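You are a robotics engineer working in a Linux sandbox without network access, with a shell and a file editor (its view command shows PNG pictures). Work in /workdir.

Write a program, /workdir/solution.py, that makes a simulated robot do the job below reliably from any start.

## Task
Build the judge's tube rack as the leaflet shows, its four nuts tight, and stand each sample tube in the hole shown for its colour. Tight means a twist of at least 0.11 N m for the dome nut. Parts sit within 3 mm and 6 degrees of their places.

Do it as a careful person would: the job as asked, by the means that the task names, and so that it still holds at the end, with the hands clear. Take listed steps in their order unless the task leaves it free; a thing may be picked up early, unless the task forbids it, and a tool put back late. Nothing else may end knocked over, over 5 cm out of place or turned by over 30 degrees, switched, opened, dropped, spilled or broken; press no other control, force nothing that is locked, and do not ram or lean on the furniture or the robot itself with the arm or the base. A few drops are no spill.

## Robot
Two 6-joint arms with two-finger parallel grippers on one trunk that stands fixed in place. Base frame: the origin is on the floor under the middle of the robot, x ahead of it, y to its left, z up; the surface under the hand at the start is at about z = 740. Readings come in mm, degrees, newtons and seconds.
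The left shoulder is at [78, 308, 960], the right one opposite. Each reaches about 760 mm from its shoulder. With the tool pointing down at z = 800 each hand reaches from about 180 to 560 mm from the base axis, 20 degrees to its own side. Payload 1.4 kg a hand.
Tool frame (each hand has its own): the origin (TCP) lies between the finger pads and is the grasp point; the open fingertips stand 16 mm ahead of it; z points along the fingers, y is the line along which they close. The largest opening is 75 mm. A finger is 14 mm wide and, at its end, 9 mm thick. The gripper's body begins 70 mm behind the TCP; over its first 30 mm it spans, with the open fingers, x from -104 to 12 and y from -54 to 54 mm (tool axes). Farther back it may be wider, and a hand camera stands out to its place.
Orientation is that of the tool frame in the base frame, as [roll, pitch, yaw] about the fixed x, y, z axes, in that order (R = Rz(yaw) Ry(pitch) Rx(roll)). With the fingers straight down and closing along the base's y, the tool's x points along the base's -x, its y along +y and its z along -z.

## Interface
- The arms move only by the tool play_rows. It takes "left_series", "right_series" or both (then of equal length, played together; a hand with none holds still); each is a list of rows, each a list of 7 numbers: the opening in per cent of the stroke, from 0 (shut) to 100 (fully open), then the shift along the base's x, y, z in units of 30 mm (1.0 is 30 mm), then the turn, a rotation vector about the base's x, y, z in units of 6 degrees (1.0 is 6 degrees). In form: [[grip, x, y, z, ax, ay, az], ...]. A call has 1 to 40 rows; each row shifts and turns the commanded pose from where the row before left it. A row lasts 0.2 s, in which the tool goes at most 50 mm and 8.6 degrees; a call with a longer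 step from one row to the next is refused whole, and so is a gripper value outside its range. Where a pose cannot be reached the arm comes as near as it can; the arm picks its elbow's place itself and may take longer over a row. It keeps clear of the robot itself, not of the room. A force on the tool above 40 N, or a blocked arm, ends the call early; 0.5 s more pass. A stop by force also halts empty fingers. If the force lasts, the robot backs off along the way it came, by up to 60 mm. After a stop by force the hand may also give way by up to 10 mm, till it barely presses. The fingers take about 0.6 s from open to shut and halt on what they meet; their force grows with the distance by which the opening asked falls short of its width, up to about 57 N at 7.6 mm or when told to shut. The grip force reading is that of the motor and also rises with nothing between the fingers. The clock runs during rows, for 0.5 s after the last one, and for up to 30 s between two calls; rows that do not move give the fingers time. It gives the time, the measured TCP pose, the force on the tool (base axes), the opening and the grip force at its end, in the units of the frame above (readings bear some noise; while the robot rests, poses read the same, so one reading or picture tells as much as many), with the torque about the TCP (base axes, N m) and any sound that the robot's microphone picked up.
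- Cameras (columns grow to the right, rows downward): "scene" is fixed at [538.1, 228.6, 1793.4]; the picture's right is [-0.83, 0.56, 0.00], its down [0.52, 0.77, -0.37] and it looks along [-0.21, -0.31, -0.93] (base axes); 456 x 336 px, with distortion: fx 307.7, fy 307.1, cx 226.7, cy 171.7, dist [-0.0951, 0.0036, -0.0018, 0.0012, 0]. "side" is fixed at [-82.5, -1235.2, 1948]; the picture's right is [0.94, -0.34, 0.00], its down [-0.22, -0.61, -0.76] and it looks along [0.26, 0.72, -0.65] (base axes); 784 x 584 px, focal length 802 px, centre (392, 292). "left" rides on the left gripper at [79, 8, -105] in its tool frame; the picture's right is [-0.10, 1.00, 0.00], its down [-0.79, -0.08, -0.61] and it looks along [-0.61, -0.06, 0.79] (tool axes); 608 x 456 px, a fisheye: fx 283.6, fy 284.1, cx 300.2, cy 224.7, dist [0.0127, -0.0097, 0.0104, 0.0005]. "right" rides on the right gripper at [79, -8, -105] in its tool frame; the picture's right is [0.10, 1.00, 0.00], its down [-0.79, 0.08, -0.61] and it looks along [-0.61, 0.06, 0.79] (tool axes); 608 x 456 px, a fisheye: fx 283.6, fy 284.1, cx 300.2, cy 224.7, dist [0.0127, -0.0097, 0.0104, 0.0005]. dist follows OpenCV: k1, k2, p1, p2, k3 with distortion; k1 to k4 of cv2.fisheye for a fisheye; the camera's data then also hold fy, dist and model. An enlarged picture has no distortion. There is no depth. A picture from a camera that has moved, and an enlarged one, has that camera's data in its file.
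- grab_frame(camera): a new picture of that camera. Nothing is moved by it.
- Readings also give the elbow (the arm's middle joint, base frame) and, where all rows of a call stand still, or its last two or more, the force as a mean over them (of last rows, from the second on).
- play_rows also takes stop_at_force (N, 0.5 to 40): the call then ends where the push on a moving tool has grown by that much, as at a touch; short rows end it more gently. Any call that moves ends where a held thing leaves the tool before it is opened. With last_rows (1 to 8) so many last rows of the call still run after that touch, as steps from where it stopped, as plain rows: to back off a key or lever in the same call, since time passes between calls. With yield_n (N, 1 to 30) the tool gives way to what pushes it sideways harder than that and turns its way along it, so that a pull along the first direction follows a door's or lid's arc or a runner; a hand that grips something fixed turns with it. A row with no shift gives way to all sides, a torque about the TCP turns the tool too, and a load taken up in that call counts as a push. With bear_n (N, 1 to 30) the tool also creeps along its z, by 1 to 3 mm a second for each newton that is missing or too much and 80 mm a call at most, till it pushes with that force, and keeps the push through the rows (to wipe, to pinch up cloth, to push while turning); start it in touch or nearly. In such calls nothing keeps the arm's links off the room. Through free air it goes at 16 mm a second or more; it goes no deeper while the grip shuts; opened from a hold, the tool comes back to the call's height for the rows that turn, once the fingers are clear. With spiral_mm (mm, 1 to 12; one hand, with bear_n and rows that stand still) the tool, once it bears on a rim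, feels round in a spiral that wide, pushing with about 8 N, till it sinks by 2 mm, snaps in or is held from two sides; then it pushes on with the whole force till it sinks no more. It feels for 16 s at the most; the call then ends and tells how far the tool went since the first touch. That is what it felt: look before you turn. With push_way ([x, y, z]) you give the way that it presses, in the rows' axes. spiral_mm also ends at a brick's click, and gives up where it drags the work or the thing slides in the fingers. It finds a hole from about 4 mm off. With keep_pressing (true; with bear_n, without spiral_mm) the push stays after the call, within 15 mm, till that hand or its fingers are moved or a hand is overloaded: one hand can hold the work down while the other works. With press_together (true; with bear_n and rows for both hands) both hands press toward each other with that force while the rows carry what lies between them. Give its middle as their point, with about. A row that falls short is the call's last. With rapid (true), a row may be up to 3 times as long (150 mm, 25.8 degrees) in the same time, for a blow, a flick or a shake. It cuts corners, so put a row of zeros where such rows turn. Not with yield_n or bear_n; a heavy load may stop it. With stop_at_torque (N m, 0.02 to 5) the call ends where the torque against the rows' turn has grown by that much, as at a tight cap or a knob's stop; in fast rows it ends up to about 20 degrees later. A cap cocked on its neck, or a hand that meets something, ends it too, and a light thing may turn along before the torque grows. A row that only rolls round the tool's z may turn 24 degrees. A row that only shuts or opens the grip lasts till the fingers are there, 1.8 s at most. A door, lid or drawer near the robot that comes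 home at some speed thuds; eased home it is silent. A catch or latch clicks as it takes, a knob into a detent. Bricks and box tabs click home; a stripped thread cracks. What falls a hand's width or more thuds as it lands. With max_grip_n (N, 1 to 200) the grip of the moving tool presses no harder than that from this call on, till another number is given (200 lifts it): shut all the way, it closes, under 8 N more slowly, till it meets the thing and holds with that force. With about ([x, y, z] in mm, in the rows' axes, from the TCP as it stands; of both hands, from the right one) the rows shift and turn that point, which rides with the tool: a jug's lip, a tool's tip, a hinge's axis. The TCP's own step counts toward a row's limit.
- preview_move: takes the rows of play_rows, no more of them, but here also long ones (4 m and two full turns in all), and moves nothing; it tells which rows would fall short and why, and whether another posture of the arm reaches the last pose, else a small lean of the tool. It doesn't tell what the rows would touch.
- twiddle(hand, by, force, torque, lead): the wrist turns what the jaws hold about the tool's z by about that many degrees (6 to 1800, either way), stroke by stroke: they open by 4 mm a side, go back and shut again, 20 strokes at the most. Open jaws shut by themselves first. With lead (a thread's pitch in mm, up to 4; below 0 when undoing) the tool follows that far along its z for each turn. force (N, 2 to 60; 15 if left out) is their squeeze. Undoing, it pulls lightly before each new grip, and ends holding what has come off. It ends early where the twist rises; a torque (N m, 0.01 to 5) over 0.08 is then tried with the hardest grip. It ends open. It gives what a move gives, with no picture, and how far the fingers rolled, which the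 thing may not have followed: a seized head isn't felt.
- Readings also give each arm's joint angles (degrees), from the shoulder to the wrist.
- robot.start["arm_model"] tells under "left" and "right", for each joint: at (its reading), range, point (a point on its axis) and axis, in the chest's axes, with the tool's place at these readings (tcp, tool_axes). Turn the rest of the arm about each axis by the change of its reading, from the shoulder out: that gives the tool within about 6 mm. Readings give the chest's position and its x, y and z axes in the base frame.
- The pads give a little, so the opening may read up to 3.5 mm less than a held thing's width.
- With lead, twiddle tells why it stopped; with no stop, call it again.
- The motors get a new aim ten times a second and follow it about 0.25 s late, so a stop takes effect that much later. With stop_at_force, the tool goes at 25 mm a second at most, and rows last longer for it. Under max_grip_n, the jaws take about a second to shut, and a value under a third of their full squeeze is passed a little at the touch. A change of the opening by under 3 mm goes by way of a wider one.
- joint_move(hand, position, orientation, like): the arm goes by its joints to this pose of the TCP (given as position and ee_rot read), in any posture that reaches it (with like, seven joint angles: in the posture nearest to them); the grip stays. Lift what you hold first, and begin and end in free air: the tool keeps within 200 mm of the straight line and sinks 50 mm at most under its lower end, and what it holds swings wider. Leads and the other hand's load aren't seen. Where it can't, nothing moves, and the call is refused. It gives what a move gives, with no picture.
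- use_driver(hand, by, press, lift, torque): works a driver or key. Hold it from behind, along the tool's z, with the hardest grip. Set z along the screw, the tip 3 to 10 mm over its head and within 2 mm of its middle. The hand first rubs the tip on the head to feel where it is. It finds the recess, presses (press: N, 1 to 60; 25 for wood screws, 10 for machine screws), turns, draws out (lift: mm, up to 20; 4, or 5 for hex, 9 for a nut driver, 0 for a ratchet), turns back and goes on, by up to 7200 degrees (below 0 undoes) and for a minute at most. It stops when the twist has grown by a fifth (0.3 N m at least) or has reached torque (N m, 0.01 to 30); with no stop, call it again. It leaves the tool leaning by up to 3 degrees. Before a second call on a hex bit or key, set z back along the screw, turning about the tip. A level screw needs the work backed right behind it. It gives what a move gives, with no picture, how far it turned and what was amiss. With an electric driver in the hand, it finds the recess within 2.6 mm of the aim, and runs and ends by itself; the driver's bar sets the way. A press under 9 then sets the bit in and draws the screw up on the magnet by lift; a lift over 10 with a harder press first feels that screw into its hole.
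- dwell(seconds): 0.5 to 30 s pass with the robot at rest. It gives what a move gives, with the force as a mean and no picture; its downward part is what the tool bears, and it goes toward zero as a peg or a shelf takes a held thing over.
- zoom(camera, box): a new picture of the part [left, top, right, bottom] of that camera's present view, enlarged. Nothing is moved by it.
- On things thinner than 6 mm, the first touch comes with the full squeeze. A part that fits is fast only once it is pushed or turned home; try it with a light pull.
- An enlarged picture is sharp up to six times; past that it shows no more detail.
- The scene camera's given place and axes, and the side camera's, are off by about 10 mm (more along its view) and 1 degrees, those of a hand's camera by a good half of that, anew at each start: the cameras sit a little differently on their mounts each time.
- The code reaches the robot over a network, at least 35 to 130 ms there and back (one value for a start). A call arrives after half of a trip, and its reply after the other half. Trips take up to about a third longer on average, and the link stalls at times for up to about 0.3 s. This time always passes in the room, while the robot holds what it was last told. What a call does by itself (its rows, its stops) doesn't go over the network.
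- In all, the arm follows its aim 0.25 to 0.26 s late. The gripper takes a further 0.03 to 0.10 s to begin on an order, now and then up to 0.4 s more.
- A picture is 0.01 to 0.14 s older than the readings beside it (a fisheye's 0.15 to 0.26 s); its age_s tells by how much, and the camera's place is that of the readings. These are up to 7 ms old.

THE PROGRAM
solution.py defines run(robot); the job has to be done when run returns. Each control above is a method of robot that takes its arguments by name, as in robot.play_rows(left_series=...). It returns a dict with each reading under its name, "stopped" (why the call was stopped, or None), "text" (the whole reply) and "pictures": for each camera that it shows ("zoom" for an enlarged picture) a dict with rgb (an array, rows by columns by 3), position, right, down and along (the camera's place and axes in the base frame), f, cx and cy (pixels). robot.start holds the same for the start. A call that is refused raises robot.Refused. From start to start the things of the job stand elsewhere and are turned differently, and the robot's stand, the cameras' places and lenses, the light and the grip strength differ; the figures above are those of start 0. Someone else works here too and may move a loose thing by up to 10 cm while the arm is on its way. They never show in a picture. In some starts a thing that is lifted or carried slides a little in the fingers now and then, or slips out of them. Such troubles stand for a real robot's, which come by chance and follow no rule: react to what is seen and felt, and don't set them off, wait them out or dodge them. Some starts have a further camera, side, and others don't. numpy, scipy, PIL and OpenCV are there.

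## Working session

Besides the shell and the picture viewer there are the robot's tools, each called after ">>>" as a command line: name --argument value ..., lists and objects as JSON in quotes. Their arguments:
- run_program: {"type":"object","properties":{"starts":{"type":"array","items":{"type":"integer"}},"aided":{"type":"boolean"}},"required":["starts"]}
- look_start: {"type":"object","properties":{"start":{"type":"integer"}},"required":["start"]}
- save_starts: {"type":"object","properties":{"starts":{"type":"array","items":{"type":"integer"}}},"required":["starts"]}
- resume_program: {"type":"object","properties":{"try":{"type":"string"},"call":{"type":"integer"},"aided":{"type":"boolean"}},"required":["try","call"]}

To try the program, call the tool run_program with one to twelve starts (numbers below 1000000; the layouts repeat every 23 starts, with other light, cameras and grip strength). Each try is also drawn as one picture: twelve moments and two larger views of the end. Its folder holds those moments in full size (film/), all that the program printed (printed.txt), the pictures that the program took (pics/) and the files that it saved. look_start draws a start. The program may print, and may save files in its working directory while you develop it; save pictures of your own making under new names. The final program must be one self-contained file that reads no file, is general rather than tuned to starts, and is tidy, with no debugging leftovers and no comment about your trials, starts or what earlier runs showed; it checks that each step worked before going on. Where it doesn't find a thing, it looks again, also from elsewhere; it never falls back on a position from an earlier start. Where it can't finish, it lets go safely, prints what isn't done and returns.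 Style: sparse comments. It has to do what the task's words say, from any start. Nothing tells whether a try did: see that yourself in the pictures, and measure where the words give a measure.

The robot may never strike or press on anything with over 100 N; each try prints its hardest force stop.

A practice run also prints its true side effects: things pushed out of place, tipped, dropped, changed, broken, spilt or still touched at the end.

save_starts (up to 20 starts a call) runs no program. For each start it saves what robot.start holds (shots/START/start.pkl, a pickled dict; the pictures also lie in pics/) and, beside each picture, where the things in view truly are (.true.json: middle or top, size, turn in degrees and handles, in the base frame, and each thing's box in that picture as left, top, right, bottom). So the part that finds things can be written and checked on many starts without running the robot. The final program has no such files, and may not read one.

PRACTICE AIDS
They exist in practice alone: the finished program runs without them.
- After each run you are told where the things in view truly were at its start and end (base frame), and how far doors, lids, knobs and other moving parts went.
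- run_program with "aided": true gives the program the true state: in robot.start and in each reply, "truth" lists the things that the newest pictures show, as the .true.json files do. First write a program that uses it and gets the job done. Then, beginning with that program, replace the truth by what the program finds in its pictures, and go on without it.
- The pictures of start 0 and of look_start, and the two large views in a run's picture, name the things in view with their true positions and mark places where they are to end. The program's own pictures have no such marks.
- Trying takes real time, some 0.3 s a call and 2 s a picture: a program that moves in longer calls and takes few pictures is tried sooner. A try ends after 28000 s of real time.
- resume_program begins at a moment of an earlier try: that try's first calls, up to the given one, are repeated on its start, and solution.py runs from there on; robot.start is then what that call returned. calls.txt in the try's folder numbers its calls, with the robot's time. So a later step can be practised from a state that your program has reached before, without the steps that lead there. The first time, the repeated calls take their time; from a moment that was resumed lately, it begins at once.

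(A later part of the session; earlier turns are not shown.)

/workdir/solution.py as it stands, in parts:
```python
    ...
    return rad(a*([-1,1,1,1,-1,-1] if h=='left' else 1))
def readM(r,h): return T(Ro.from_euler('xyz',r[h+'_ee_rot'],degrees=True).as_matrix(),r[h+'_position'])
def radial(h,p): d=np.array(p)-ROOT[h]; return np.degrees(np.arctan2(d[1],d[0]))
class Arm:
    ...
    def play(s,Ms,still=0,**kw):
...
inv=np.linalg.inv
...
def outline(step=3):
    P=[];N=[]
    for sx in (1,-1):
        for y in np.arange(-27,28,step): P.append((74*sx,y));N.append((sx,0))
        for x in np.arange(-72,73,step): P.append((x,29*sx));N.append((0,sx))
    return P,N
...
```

View /workdir/dev/m.png

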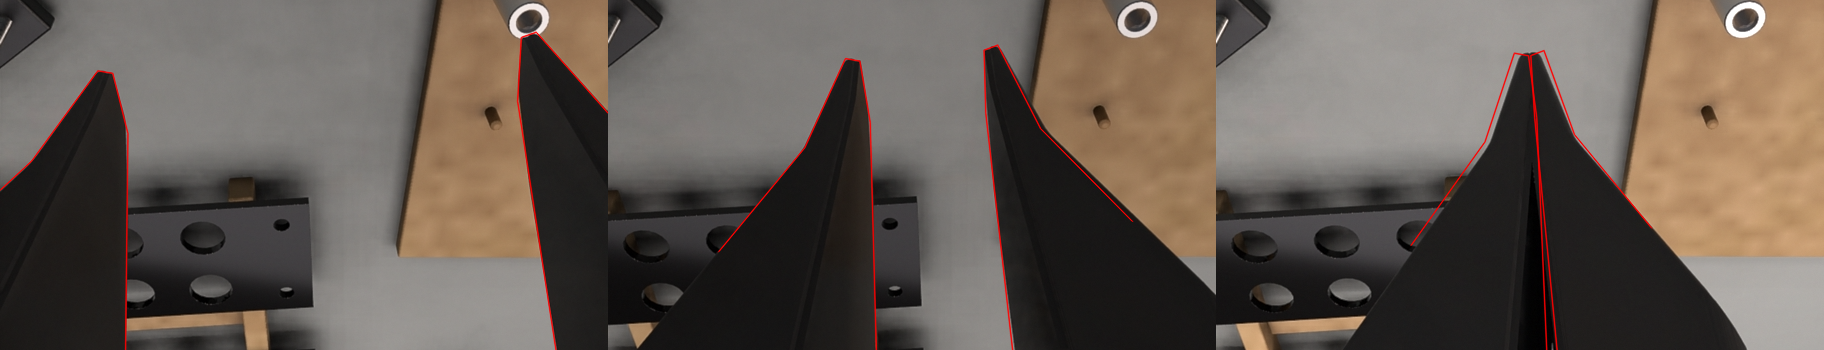

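```bash
cd /workdir
mkdir -p src; cat > src/a_geom.py <<'EOF'
"""Builds the tube rack and stands the sample tubes in it as the leaflet shows.

Lengths are in mm, angles in radians, poses are 4x4 matrices in the base frame.
"""
import itertools

import cv2
import numpy as np
from numpy.linalg import inv, norm
from scipy.spatial.transform import Rotation

DEG = np.pi / 180
EX, EY, EZ = np.eye(3)
TABLE = 740.0


# ---------------------------------------------------------------- geometry

def turn(vector):
    return cv2.Rodrigues(np.array(vector, float))[0]


def turn_vector(R):
    return Rotation.from_matrix(R[:3, :3]).as_rotvec()


def frame(p=(0, 0, 0), R=None):
    M = np.eye(4)
    M[:3, 3] = p
    if R is not None:
        M[:3, :3] = R
    return M


def flat(p, yaw=0.0):
    return frame(p, turn(EZ * yaw))


def step(x):
    return frame(x[:3], turn(x[3:]))


def unstep(M):
    return np.r_[M[:3, 3], turn_vector(M)]


def apply(M, P):
    return np.asarray(P, float) @ M[:3, :3].T + M[:3, 3]


def shifted(M, d):
    return frame(M[:3, 3] + d, M[:3, :3])


def yaw_of(M):
    return np.arctan2(M[1, 0], M[0, 0])


def wrap(a, period=2 * np.pi):
    return (a + period / 2) % period - period / 2


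def unit(v):
    return v / np.maximum(norm(v, axis=-1, keepdims=True), 1e-9)


def cross(a, b):
    a, b = np.asarray(a), np.asarray(b)
    return a[..., [1, 2, 0]] * b[..., [2, 0, 1]] - a[..., [2, 0, 1]] * b[..., [1, 2, 0]]


def adjoint(M):
    A = np.zeros((6, 6))
    A[:3, :3] = A[3:, 3:] = M[:3, :3]
    A[:3, 3:] = cross(M[:3, 3], M[:3, :3].T).T
    return A


def facing(heading, lean=0.0, roll=0.0):
    """Tool axes for fingers that point down and lean toward a heading, away from their camera."""
    return turn(EZ * heading) @ turn(EY * (np.pi - lean)) @ turn(EZ * roll)


def grid(*axes):
    return np.stack(np.meshgrid(*axes, indexing="ij"), -1).reshape(-1, len(axes))


# ---------------------------------------------------------------- kinematics

LINKS = np.array([(0, 0, 0), (20, 0, 0), (0, 0, 264), (-60, 0, 245), (0, 0, 74), (0, 0, 35)], float)
AXES = (2, 1, 1, 1, 0, 2)
TCP = np.array([44, 0, 131.3])
LOWER = np.array([-140, -88, 2, -88, -88, -118]) * DEG
UPPER = np.array([140, 118, 175, 88, 88, 118]) * DEG
STRAIGHT = np.arctan2(60, 245)
LINK_WEIGHTS = np.array([0, 1.4, 1.0, 0.45, 0.4, 0.7]) * 9.81e-3
LINK_CENTRES = np.array([(0, 0, 0), (0, 0, 132), (-50, 0, 125), (-10, 0, 55), (0, 0, 10), (10, 0, 45)], float)


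def chain(root, q, flaws=None):
    """The frames of the six joints and of the tool."""
    M, frames = frame(root), []
    for j in range(6):
        M = M @ (frame(LINKS[j]) if flaws is None else flaws[j]) @ frame(R=turn(np.eye(3)[AXES[j]] * q[j]))
        frames.append(M)
    return frames + [M @ frame(TCP)]


def joints_for(root, M):
    """Joint angles of the ideal arm, elbow up, and by how much the pose is out of its reach."""
    R = M[:3, :3]
    wrist = M[:3, 3] - R @ (TCP + LINKS[5]) - root
    swing = np.arctan2(wrist[1], wrist[0])
    A = turn(-EZ * swing) @ R
    pitch = np.arctan2(A[0, 2], A[2, 2]) % (2 * np.pi)
    out, up = np.hypot(*wrist[:2]) - 20 - 74 * np.sin(pitch), wrist[2] - 74 * np.cos(pitch)
    upper, fore, span = 264, norm(LINKS[3]), np.hypot(out, up)
    bend = np.arccos(np.clip((span ** 2 - upper ** 2 - fore ** 2) / (2 * upper * fore), -1, 1))
    lift = np.arctan2(out, up) - np.arctan2(fore * np.sin(bend), upper + fore * np.cos(bend))
    q = [swing, lift, bend + STRAIGHT, pitch - lift - bend - STRAIGHT,
         -np.arcsin(np.clip(A[1, 2], -1, 1)), np.arctan2(A[1, 0], A[1, 1])]
    return np.array(q), span - upper - fore


def gravity_torques(frames):
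    centres = np.array([apply(F, c) for F, c in zip(frames, LINK_CENTRES)])
    return np.array([cross(LINK_WEIGHTS[j:] @ (centres[j:] - frames[j][:3, 3]), -EZ) @ frames[j][:3, AXES[j]]
                     for j in range(6)])


class ArmModel:
    """Where tool and camera truly are for given joint readings.

    The parameters are a small displacement of each joint and of the camera, and for each joint
    its sag, two terms of uneven gearing and its play.
    """

    def __init__(self, root, mount):
        self.root, self.nominal_mount = root, mount
        flaws = np.tile([0.4, 0.4, 0.4, 0.1 * DEG, 0.1 * DEG, 0.1 * DEG], (6, 1))
        flaws[0, :5] = 3, 3, 3, 0.5 * DEG, 0.5 * DEG
        flaws[range(6), 3 + np.array(AXES)] = np.array([1, 1.5, 1.5, 2.5, 2.5, 3]) * DEG
        bends = np.array([[0, 0.1, 0.15, 0.4, 0.6, 0.6], [0.2] * 6, [0.2] * 6, [0.05] * 6]) * DEG
        self.spread = np.r_[flaws.ravel(), 3, 3, 6.5, [0.37 * DEG] * 3, bends.ravel()]
        self.usual = np.r_[np.zeros(60), [-0.07 * DEG] * 6]
        self.set(np.zeros(66))

    def set(self, scaled):
        self.scaled = scaled
        x = self.usual + scaled * self.spread
        self.flaws = [frame(LINKS[j]) @ step(x[6 * j:6 * j + 6]) for j in range(6)]
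        self.offsets = x[:36].reshape(6, 6)[range(6), 3 + np.array(AXES)]
        self.mount = self.nominal_mount @ step(x[36:42])
        self.bends = x[42:].reshape(4, 6)

    def causes(self, q, slack):
        return np.array([gravity_torques(chain(self.root, q)), np.sin(2 * q), np.cos(2 * q), slack])

    def frames(self, q, causes):
        return chain(self.root, q + np.sum(self.bends * causes, 0), self.flaws)

    def tool(self, q, slack):
        return self.frames(q, self.causes(q, slack))[6]

    def camera(self, q, causes):
        """The camera's pose, and its motion in its own axes for each scaled parameter."""
        frames = self.frames(q, causes)
        pose = frames[6] @ self.mount
        back = inv(pose)
        before = [frame(self.root)] + frames[:5]
        blocks = [adjoint(back @ F @ flaw) for F, flaw in zip(before, self.flaws)]
        about = np.array([A[:, 3 + axis] for A, axis in zip(blocks, AXES)]).T
        return pose, np.hstack(blocks + [np.eye(6)] + [about * c for c in causes]) * self.spread

    def guess(self, M):
        q, short = joints_for(self.root, M)
        return q - self.offsets, short

    def solve(self, M, slack, q=None):
        """The joint readings that bring the tool to a pose, or None."""
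        q = self.guess(M)[0] if q is None else q.copy()
        q[2] = max(q[2], STRAIGHT + 8 * DEG)
        causes = self.causes(q, slack)
        weights = np.array([1, 1, 1, 200, 200, 200])
        for attempt in range(10):
            frames = self.frames(q, causes)
            back = inv(frames[6])
            error = unstep(back @ M) * weights
            if norm(error) < 0.05:
                return q
            J = np.array([adjoint(back @ F)[:, 3 + axis] * weights for F, axis in zip(frames, AXES)]).T
            q = q + np.clip(np.linalg.solve(J.T @ J + 4 * np.eye(6), J.T @ error), -0.3, 0.3)
            if attempt < 2:
                causes = self.causes(q, slack)
        return None


def joint_room(q):
    """The least angle left to a joint's end or to the straightened elbow."""
    return min((q - LOWER).min(), (UPPER - q).min(), q[2] - STRAIGHT - 3 * DEG)
EOF
cat > src/b_vision.py <<'EOF'


# ---------------------------------------------------------------- pictures

def sample(image, uv):
    points = uv.reshape(-1, uv.shape[-2], 2).astype(np.float32)
    values = [cv2.remap(image, points[i:i + 30000], None, cv2.INTER_LINEAR, borderMode=cv2.BORDER_REPLICATE)
              for i in range(0, len(points), 30000)]
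    return np.concatenate(values).reshape(uv.shape[:-1] + image.shape[2:])


def camera_pose(data):
    U, _, V = np.linalg.svd(np.c_[data["right"], data["down"], data["along"]])
    return frame(data["position"], U @ V)


class Picture:
    def __init__(self, data):
        self.rgb = data["rgb"]
        self.grey = self.rgb.astype(np.float32).mean(2)
        self.size = np.array(self.grey.shape[::-1])
        self.focal = np.array([data["f"], data.get("fy", data["f"])])
        self.centre = np.array([data["cx"], data["cy"]])
        self.lens = np.r_[data["dist"][::-1], 1] if data.get("model") == "fisheye" else None
        self.pose = camera_pose(data)
        self.free = np.zeros(self.grey.shape, np.uint8)
        self.free[3:-3, 3:-3] = 1
        if self.lens is not None:
            self.free &= cv2.circle(np.zeros_like(self.free), np.int32(self.centre), 300, 1, -1)

    def pixels(self, P):
        """Pixels of points given in the camera's axes."""
        if self.lens is None:
            return P[..., :2] / np.maximum(P[..., 2:], 1) * self.focal + self.centre
        r = np.maximum(np.hypot(P[..., 0], P[..., 1]), 1e-9)
        angle = np.arctan2(r, P[..., 2])
        return P[..., :2] * (angle * np.polyval(self.lens, angle ** 2) / r)[..., None] * self.focal + self.centre

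    def project(self, P):
        return self.pixels(apply(inv(self.pose), P))

    def rays(self, uv):
        x = (np.asarray(uv, float) - self.centre) / self.focal
        if self.lens is None:
            local = unit(np.concatenate([x, np.ones_like(x[..., :1])], -1))
        else:
            r = angle = np.maximum(norm(x, axis=-1, keepdims=True), 1e-9)
            for _ in range(5):
                angle = r / np.polyval(self.lens, angle ** 2)
            local = np.concatenate([x * np.sin(angle) / r, np.cos(angle)], -1)
        return local @ self.pose[:3, :3].T

    def at_height(self, uv, z):
        rays = self.rays(uv)
        return self.pose[:3, 3] + rays * (z - self.pose[2, 3]) / np.minimum(rays[..., 2:], -1e-3)

    def shows(self, uv):
        u = np.clip(np.round(uv), 0, self.size - 1).astype(int)
        return self.free[u[..., 1], u[..., 0]] > 0

    def scale(self, point):
        """Pixels to the millimetre at a point."""
        d = point - self.pose[:3, 3]
        return self.focal[0] / (norm(d) if self.lens is not None else max(d @ self.pose[:3, 2], 1))

    def hide(self, points):
        uv = np.clip(self.project(points), -5000, 5000)
        cv2.fillConvexPoly(self.free, cv2.convexHull(np.int32(np.round(uv))), 0)

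    def slopes(self, blur, floor):
        """Directions of the brightness gradient, shortened where it is weak."""
        soft = cv2.GaussianBlur(self.grey, (0, 0), blur)
        g = np.dstack([cv2.Sobel(soft, cv2.CV_32F, 1, 0), cv2.Sobel(soft, cv2.CV_32F, 0, 1)]) * (blur * 2.5 / 8)
        return g / np.sqrt(np.sum(g * g, 2, keepdims=True) + floor ** 2)


# ---------------------------------------------------------------- outlines
# An outline gives, for the camera's place in the thing's axes, one row for each point of a visible
# edge: the point, the edge's direction, the way outward, and +1 / -1 / 0 for brighter / darker /
# either on that side.

def edge(points, along, outward, sign=0):
    points = np.asarray(points, float).reshape(-1, 3)
    rows = np.empty((len(points), 10))
    rows[:, :3], rows[:, 3:6], rows[:, 6:9], rows[:, 9] = points, along, outward, sign
    return rows


def line_edge(a, b, outward, sign=0, spacing=3.0):
    a, b = np.array(a, float), np.array(b, float)
    n = max(2, round(norm(b - a) / spacing))
    return edge(a + np.outer((np.arange(n) + 0.5) / n, b - a), unit(b - a), outward, sign)


def circle_edge(centre, radius, count, sign=0):
    a = (np.arange(count) + 0.5) * 2 * np.pi / count
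    out = np.c_[np.cos(a), np.sin(a), 0 * a]
    return edge(centre + out * radius, cross(EZ, out), out * np.sign(radius) if radius > 0 else -out, sign)


def faces_camera(rows, camera):
    return np.sum((camera - rows[:, :3]) * rows[:, 6:9], 1) > 0


def rectangle_edge(x, y, z, sign, spacing=3.0):
    return np.vstack([line_edge((s * x, 1 - y, z), (s * x, y - 1, z), s * EX, sign, spacing) for s in (1, -1)]
                     + [line_edge((1 - x, s * y, z), (x - 1, s * y, z), s * EY, sign, spacing) for s in (1, -1)])


def slab_outline(rows, camera, thickness):
    rows = rows.copy()
    rows[faces_camera(rows, camera), 2] -= thickness
    return rows


def side_edges(camera, centre, radius, low, high, sign=0, spacing=1.5):
    """The two sides of an upright cylinder."""
    d = (camera - centre) * (1, 1, 0)
    if norm(d) < 1.5 * radius:
        return np.zeros((0, 10))
    spread = np.arccos(radius / norm(d))
    outs = [turn(EZ * s * spread) @ unit(d) for s in (1, -1)]
    return np.vstack([line_edge(centre + radius * out + EZ * low, centre + radius * out + EZ * high, out, sign, spacing)
                      for out in outs])


RODS = grid((-63.0, 63.0), (-19.0, 19.0), (0.0,))
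HOLES = grid((-32.0, 0.0, 32.0), (-14.5, 14.5), (0.0,))
BASE_TOP, ROD_TIP, PLATE_TOP = TABLE + 11, 68.0, TABLE + 18
SLAB = rectangle_edge(74, 29, 0, 1)
PLATE = np.vstack([SLAB] + [circle_edge(c, -9, 16, 1) for c in HOLES] + [circle_edge(c, -3.25, 8, 1) for c in RODS])
FINGER = np.array([(8.47, 15.64, -35.65), (7.72, 6.88, -12.58), (6.69, 2.73, 16.08), (5.68, 0.22, 16.47),
                   (-6.44, -0.19, 14.01), (-36.08, 1.0, -21.25)])


def plate_outline(camera):
    return slab_outline(PLATE, camera, 4)


def label_outline(camera):
    rows = line_edge((-29, -29, -2), (29, -29, -2), EY, -1, 2)
    if camera[1] > -29:
        rows[:, 2] = 0
    return rows


def base_outline(camera):
    rim = slab_outline(SLAB, camera, 8)
    rim = rim[(rim[:, 1] > -28) | (abs(rim[:, 0]) > 42)]
    rods = [side_edges(camera, c, 2.45, 2, ROD_TIP - 2, 0, 6) for c in RODS]
    return np.vstack([rim, label_outline(camera)] + rods)


def finger_outline(opening):
    rows = []
    for s in (1, -1):
        corners = (FINGER + (0, opening / 2, 0)) * (1, s, 1)
        for a, b, outward, spacing in zip(corners, corners[1:], (EY * s, EY * s, EZ, -EY * s, -EY * s), (3, 3, 1.3, 3, 4)):
            rows.append(line_edge(a + 0.1 * (b - a), b + 0.1 * (a - b), outward, 1, spacing))
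    return np.vstack(rows)


# ---------------------------------------------------------------- fitting outlines to a picture

def lay_over(picture, pose, rows):
    """Pixels and outward pixel normals of an outline's points."""
    M = inv(picture.pose) @ pose
    uv, ahead, out = picture.pixels(apply(M, rows[:, :3] + 0.05 * np.array([0 * rows[:, :3], rows[:, 3:6], rows[:, 6:9]])))
    normals = unit((ahead - uv)[:, ::-1] * (1, -1))
    return uv, normals * np.where(np.sum(normals * (out - uv), 1) < 0, -1, 1)[:, None]


def seen_from(picture, pose, outline):
    return outline(apply(inv(pose), picture.pose[:3, 3]))


def agreement(slopes, uv, normals, signs):
    g = sample(slopes, uv)
    across = np.sum(g * normals, -1)
    along = abs(g[..., 0] * normals[:, 1] - g[..., 1] * normals[:, 0])
    return np.where(signs == 0, abs(across), across * signs) - 0.7 * along


def support(picture, pose, outline, blur=1.0, floor=4.0):
    """How well the picture's edges bear an outline out (1 at best), and the share of it that is in view."""
    rows = seen_from(picture, pose, outline)
    uv, normals = lay_over(picture, pose, rows)
    shown = picture.shows(uv)
    if shown.sum() < 8:
        return 0.0, 0.0
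    near = uv + normals * np.array([-0.6, 0, 0.6])[:, None, None] * blur
    return agreement(picture.slopes(blur, floor), near, normals, rows[:, 9]).max(0)[shown].mean(), shown.mean()


def slide(picture, poses, outline, reach, blur, floor=4.0):
    """The best of some poses once shifted across the view by up to reach (mm), and its score."""
    slopes = picture.slopes(blur, floor) * picture.free[..., None]
    best = (-1.0, poses[0])
    for pose in poses:
        rows = seen_from(picture, pose, outline)
        rows = rows[::max(1, len(rows) // 90)]
        uv, normals = lay_over(picture, pose, rows)
        n = int(reach * picture.scale(pose[:3, 3]) / blur / 1.3) + 1
        shifts = grid(*[np.arange(-n, n + 1) * blur * 1.3] * 2)
        scores = agreement(slopes, uv + shifts[:, None], normals, rows[:, 9]).mean(1)
        if scores.max() > best[0]:
            middle = apply(pose, rows[:, :3].mean(0))
            ray = picture.rays(picture.project(middle) + shifts[scores.argmax()])
            best = (scores.max(), shifted(pose, picture.pose[:3, 3] + ray * norm(middle - picture.pose[:3, 3]) - middle))
    return best[1], best[0]


def find_edges(picture, uv, normals, signs, window):
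    s = np.arange(-window - 1.5, window + 1.51, 0.5)
    line = uv[:, None] + normals[:, None] * s[:, None]
    sideways = normals[:, None, ::-1] * (1, -1)
    profile = sum(sample(picture.grey, line + sideways * k) for k in (-1, 0, 1)) / 3
    rise = profile[:, 3:] - profile[:, :-3]
    rise = np.where(signs[:, None] == 0, abs(rise), rise * signs[:, None])
    s = (s[3:] + s[:-3]) / 2
    left, here, right = rise[:, :-2], rise[:, 1:-1], rise[:, 2:]
    peaks = np.where((here >= left) & (here > right), np.sqrt(np.maximum(here, 0)), 0) * np.exp(-(s[1:-1] / window) ** 2)
    pick = (np.arange(len(uv)), peaks.argmax(1))
    left, here, right = left[pick], here[pick], right[pick]
    offset = s[1:-1][pick[1]] + 0.25 * (left - right) / np.minimum(left - 2 * here + right, -1e-6)
    strength = np.where(peaks[pick] > 0, here ** 2 / (here ** 2 + 25), 0)
    return np.where(strength > 0, offset, 0), strength * picture.shows(uv)


def fit(picture, pose, outline, spread, window, expected=None):
    """Draws an outline onto the picture's edges.

    spread tells how far each of the pose's six freedoms (own axes) may stray from the expected pose.
    Returns the pose and what the picture alone tells about these freedoms, as an information matrix.
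    """
    expected = pose if expected is None else expected
    prior = 1 / np.maximum(np.array(spread, float) * (1, 1, 1, DEG, DEG, DEG), 1e-5) ** 2
    least = 1.6 if picture.lens is not None else 2.2
    information = np.zeros((6, 6))
    for window in np.geomspace(max(window, least), least, 5):
        rows = seen_from(picture, pose, outline)
        uv, normals = lay_over(picture, pose, rows)
        offsets, strength = find_edges(picture, uv, normals, rows[:, 9], window)
        P = rows[:, :3]
        nudged = picture.pixels(apply(inv(picture.pose) @ pose, P + 0.05 * np.eye(3)[:, None]))
        gradient = np.sum((nudged - uv) * normals, -1).T / 0.05
        J = np.hstack([gradient, cross(P, gradient)])
        strayed, x = unstep(inv(expected) @ pose), np.zeros(6)
        for width in (window, window / 2, window / 3, window / 3):
            weights = strength / (1 + ((offsets - J @ x) / width) ** 2) ** 2 / (0.45 * window) ** 2
            information = J.T @ (J * weights[:, None])
            x = np.linalg.solve(information + np.diag(prior), J.T @ (weights * offsets) - prior * strayed)
        pose = pose @ step(x)
    return pose, information
EOF
cat > dev/build.py <<'EOF'
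import glob,sys,os
os.chdir('/workdir')
s=''.join(open(f).read() for f in sorted(glob.glob('src/*.py')))
open('dev/S.py','w').write(s)
for t in sys.argv[1:]: s+='\n\n'+open(t).read()
open('solution.py','w').write(s)
EOF
python3 dev/build.py; cd dev; python3 -c "
from S import *
import time
m=ArmModel(np.array([60,300,960.]),frame((79,8,-105)))
rng=np.random.default_rng(0); m.set(rng.normal(size=66))
for lean,r in ((0,400),(30,550),(55,700),(55,712),(55,718)):
  M=frame((60+r,300,750),facing(0,lean*DEG)); t=time.time(); q=m.solve(M,np.zeros(6)); print(None if q is None else (q/DEG).round(1),m.guess(M)[1],time.time()-t)
q=m.solve(frame((400,200,800),facing(.3,.3)),np.zeros(6)); c=m.causes(q,np.ones(6)); P,J=m.camera(q,c); x=m.scaled.copy(); d=rng.normal(size=66)*.01
m.set(x+d); print(unstep(inv(P)@m.camera(q,c)[0]),J@d)
"
```

```text
[-0.1 52.7 83.6 46.4  2.3 -1. ] -91.15869053089187 0.004538059234619141
[-0.1 58.9 73.7 19.9  2.3 -0.9] -67.83386019188418 0.003744840621948242
[-0.1 85.7 32.1  9.5  2.3 -0.9] -6.5628541220876855 0.003363370895385742
None 5.407655906223852 0.008473873138427734
None 11.393413321782361 0.008325576782226562
[-2.39241739e-01  3.11842480e-03  4.91263340e-02  1.47535692e-04
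 -7.15862697e-04  2.78788270e-04] [-2.39123040e-01  2.85438443e-03  4.78250788e-02  1.48323390e-04
 -7.17170053e-04  2.78430286e-04]
```

```bash
cd /workdir && ls && cat src/a_geom.py
```

```text
dev
pics
runs
shots
solution.py
src
start0
"""Builds the tube rack and stands the sample tubes in it as the leaflet shows.

Lengths are in mm, angles in radians, poses are 4x4 matrices in the base frame.
"""
import itertools

import cv2
import numpy as np
from numpy.linalg import inv, norm
from scipy.spatial.transform import Rotation

DEG = np.pi / 180
EX, EY, EZ = np.eye(3)
TABLE = 740.0


# ---------------------------------------------------------------- geometry

def turn(vector):
    return cv2.Rodrigues(np.array(vector, float))[0]


def turn_vector(R):
    return Rotation.from_matrix(R[:3, :3]).as_rotvec()


def frame(p=(0, 0, 0), R=None):
    M = np.eye(4)
    M[:3, 3] = p
    if R is not None:
        M[:3, :3] = R
    return M


def flat(p, yaw=0.0):
    return frame(p, turn(EZ * yaw))


def step(x):
    return frame(x[:3], turn(x[3:]))


def unstep(M):
    return np.r_[M[:3, 3], turn_vector(M)]


def apply(M, P):
    return np.asarray(P, float) @ M[:3, :3].T + M[:3, 3]


def shifted(M, d):
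    return frame(M[:3, 3] + d, M[:3, :3])


def yaw_of(M):
    return np.arctan2(M[1, 0], M[0, 0])


def wrap(a, period=2 * np.pi):
    return (a + period / 2) % period - period / 2


def unit(v):
    return v / np.maximum(norm(v, axis=-1, keepdims=True), 1e-9)


def cross(a, b):
    a, b = np.asarray(a), np.asarray(b)
    return a[..., [1, 2, 0]] * b[..., [2, 0, 1]] - a[..., [2, 0, 1]] * b[..., [1, 2, 0]]


def adjoint(M):
    A = np.zeros((6, 6))
    A[:3, :3] = A[3:, 3:] = M[:3, :3]
    A[:3, 3:] = cross(M[:3, 3], M[:3, :3].T).T
    return A


def facing(heading, lean=0.0, roll=0.0):
    """Tool axes for fingers that point down and lean toward a heading, away from their camera."""
    return turn(EZ * heading) @ turn(EY * (np.pi - lean)) @ turn(EZ * roll)


def grid(*axes):
    return np.stack(np.meshgrid(*axes, indexing="ij"), -1).reshape(-1, len(axes))


# ---------------------------------------------------------------- kinematics

LINKS = np.array([(0, 0, 0), (20, 0, 0), (0, 0, 264), (-60, 0, 245), (0, 0, 74), (0, 0, 35)], float)
AXES = (2, 1, 1, 1, 0, 2)
TCP = np.array([44, 0, 131.3])
LOWER = np.array([-140, -88, 2, -88, -88, -118]) * DEG
UPPER = np.array([140, 118, 175, 88, 88, 118]) * DEG
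STRAIGHT = np.arctan2(60, 245)
LINK_WEIGHTS = np.array([0, 1.4, 1.0, 0.45, 0.4, 0.7]) * 9.81e-3
LINK_CENTRES = np.array([(0, 0, 0), (0, 0, 132), (-50, 0, 125), (-10, 0, 55), (0, 0, 10), (10, 0, 45)], float)


def chain(root, q, flaws=None):
    """The frames of the six joints and of the tool."""
    M, frames = frame(root), []
    for j in range(6):
        M = M @ (frame(LINKS[j]) if flaws is None else flaws[j]) @ frame(R=turn(np.eye(3)[AXES[j]] * q[j]))
        frames.append(M)
    return frames + [M @ frame(TCP)]


def joints_for(root, M):
    """Joint angles of the ideal arm, elbow up, and by how much the pose is out of its reach."""
    R = M[:3, :3]
    wrist = M[:3, 3] - R @ (TCP + LINKS[5]) - root
    swing = np.arctan2(wrist[1], wrist[0])
    A = turn(-EZ * swing) @ R
    pitch = np.arctan2(A[0, 2], A[2, 2]) % (2 * np.pi)
    out, up = np.hypot(*wrist[:2]) - 20 - 74 * np.sin(pitch), wrist[2] - 74 * np.cos(pitch)
    upper, fore, span = 264, norm(LINKS[3]), np.hypot(out, up)
    bend = np.arccos(np.clip((span ** 2 - upper ** 2 - fore ** 2) / (2 * upper * fore), -1, 1))
    lift = np.arctan2(out, up) - np.arctan2(fore * np.sin(bend), upper + fore * np.cos(bend))
    q = [swing, lift, bend + STRAIGHT, pitch - lift - bend - STRAIGHT,
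         -np.arcsin(np.clip(A[1, 2], -1, 1)), np.arctan2(A[1, 0], A[1, 1])]
    return np.array(q), span - upper - fore


def gravity_torques(frames):
    centres = np.array([apply(F, c) for F, c in zip(frames, LINK_CENTRES)])
    return np.array([cross(LINK_WEIGHTS[j:] @ (centres[j:] - frames[j][:3, 3]), -EZ) @ frames[j][:3, AXES[j]]
                     for j in range(6)])


class ArmModel:
    """Where tool and camera truly are for given joint readings.

    The parameters are a small displacement of each joint and of the camera, and for each joint
    its sag, two terms of uneven gearing and its play.
    """

    def __init__(self, root, mount):
        self.root, self.nominal_mount = root, mount
        flaws = np.tile([0.4, 0.4, 0.4, 0.1 * DEG, 0.1 * DEG, 0.1 * DEG], (6, 1))
        flaws[0, :5] = 3, 3, 3, 0.5 * DEG, 0.5 * DEG
        flaws[range(6), 3 + np.array(AXES)] = np.array([1, 1.5, 1.5, 2.5, 2.5, 3]) * DEG
        bends = np.array([[0, 0.1, 0.15, 0.4, 0.6, 0.6], [0.2] * 6, [0.2] * 6, [0.05] * 6]) * DEG
        self.spread = np.r_[flaws.ravel(), 3, 3, 6.5, [0.37 * DEG] * 3, bends.ravel()]
        self.usual = np.r_[np.zeros(60), [-0.07 * DEG] * 6]
        self.set(np.zeros(66))

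    def set(self, scaled):
        self.scaled = scaled
        x = self.usual + scaled * self.spread
        self.flaws = [frame(LINKS[j]) @ step(x[6 * j:6 * j + 6]) for j in range(6)]
        self.offsets = x[:36].reshape(6, 6)[range(6), 3 + np.array(AXES)]
        self.mount = self.nominal_mount @ step(x[36:42])
        self.bends = x[42:].reshape(4, 6)

    def causes(self, q, slack):
        return np.array([gravity_torques(chain(self.root, q)), np.sin(2 * q), np.cos(2 * q), slack])

    def frames(self, q, causes):
        return chain(self.root, q + np.sum(self.bends * causes, 0), self.flaws)

    def tool(self, q, slack):
        return self.frames(q, self.causes(q, slack))[6]

    def camera(self, q, causes):
        """The camera's pose, and its motion in its own axes for each scaled parameter."""
        frames = self.frames(q, causes)
        pose = frames[6] @ self.mount
        back = inv(pose)
        before = [frame(self.root)] + frames[:5]
        blocks = [adjoint(back @ F @ flaw) for F, flaw in zip(before, self.flaws)]
        about = np.array([A[:, 3 + axis] for A, axis in zip(blocks, AXES)]).T
        return pose, np.hstack(blocks + [np.eye(6)] + [about * c for c in causes]) * self.spread

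    def guess(self, M):
        q, short = joints_for(self.root, M)
        return q - self.offsets, short

    def solve(self, M, slack, q=None):
        """The joint readings that bring the tool to a pose, or None."""
        q = self.guess(M)[0] if q is None else q.copy()
        q[2] = max(q[2], STRAIGHT + 8 * DEG)
        causes = self.causes(q, slack)
        weights = np.array([1, 1, 1, 200, 200, 200])
        for attempt in range(10):
            frames = self.frames(q, causes)
            back = inv(frames[6])
            error = unstep(back @ M) * weights
            if norm(error) < 0.05:
                return q
            J = np.array([adjoint(back @ F)[:, 3 + axis] * weights for F, axis in zip(frames, AXES)]).T
            q = q + np.clip(np.linalg.solve(J.T @ J + 4 * np.eye(6), J.T @ error), -0.3, 0.3)
            if attempt < 2:
                causes = self.causes(q, slack)
        return None


def joint_room(q):
    """The least angle left to a joint's end or to the straightened elbow."""
    return min((q - LOWER).min(), (UPPER - q).min(), q[2] - STRAIGHT - 3 * DEG)
```

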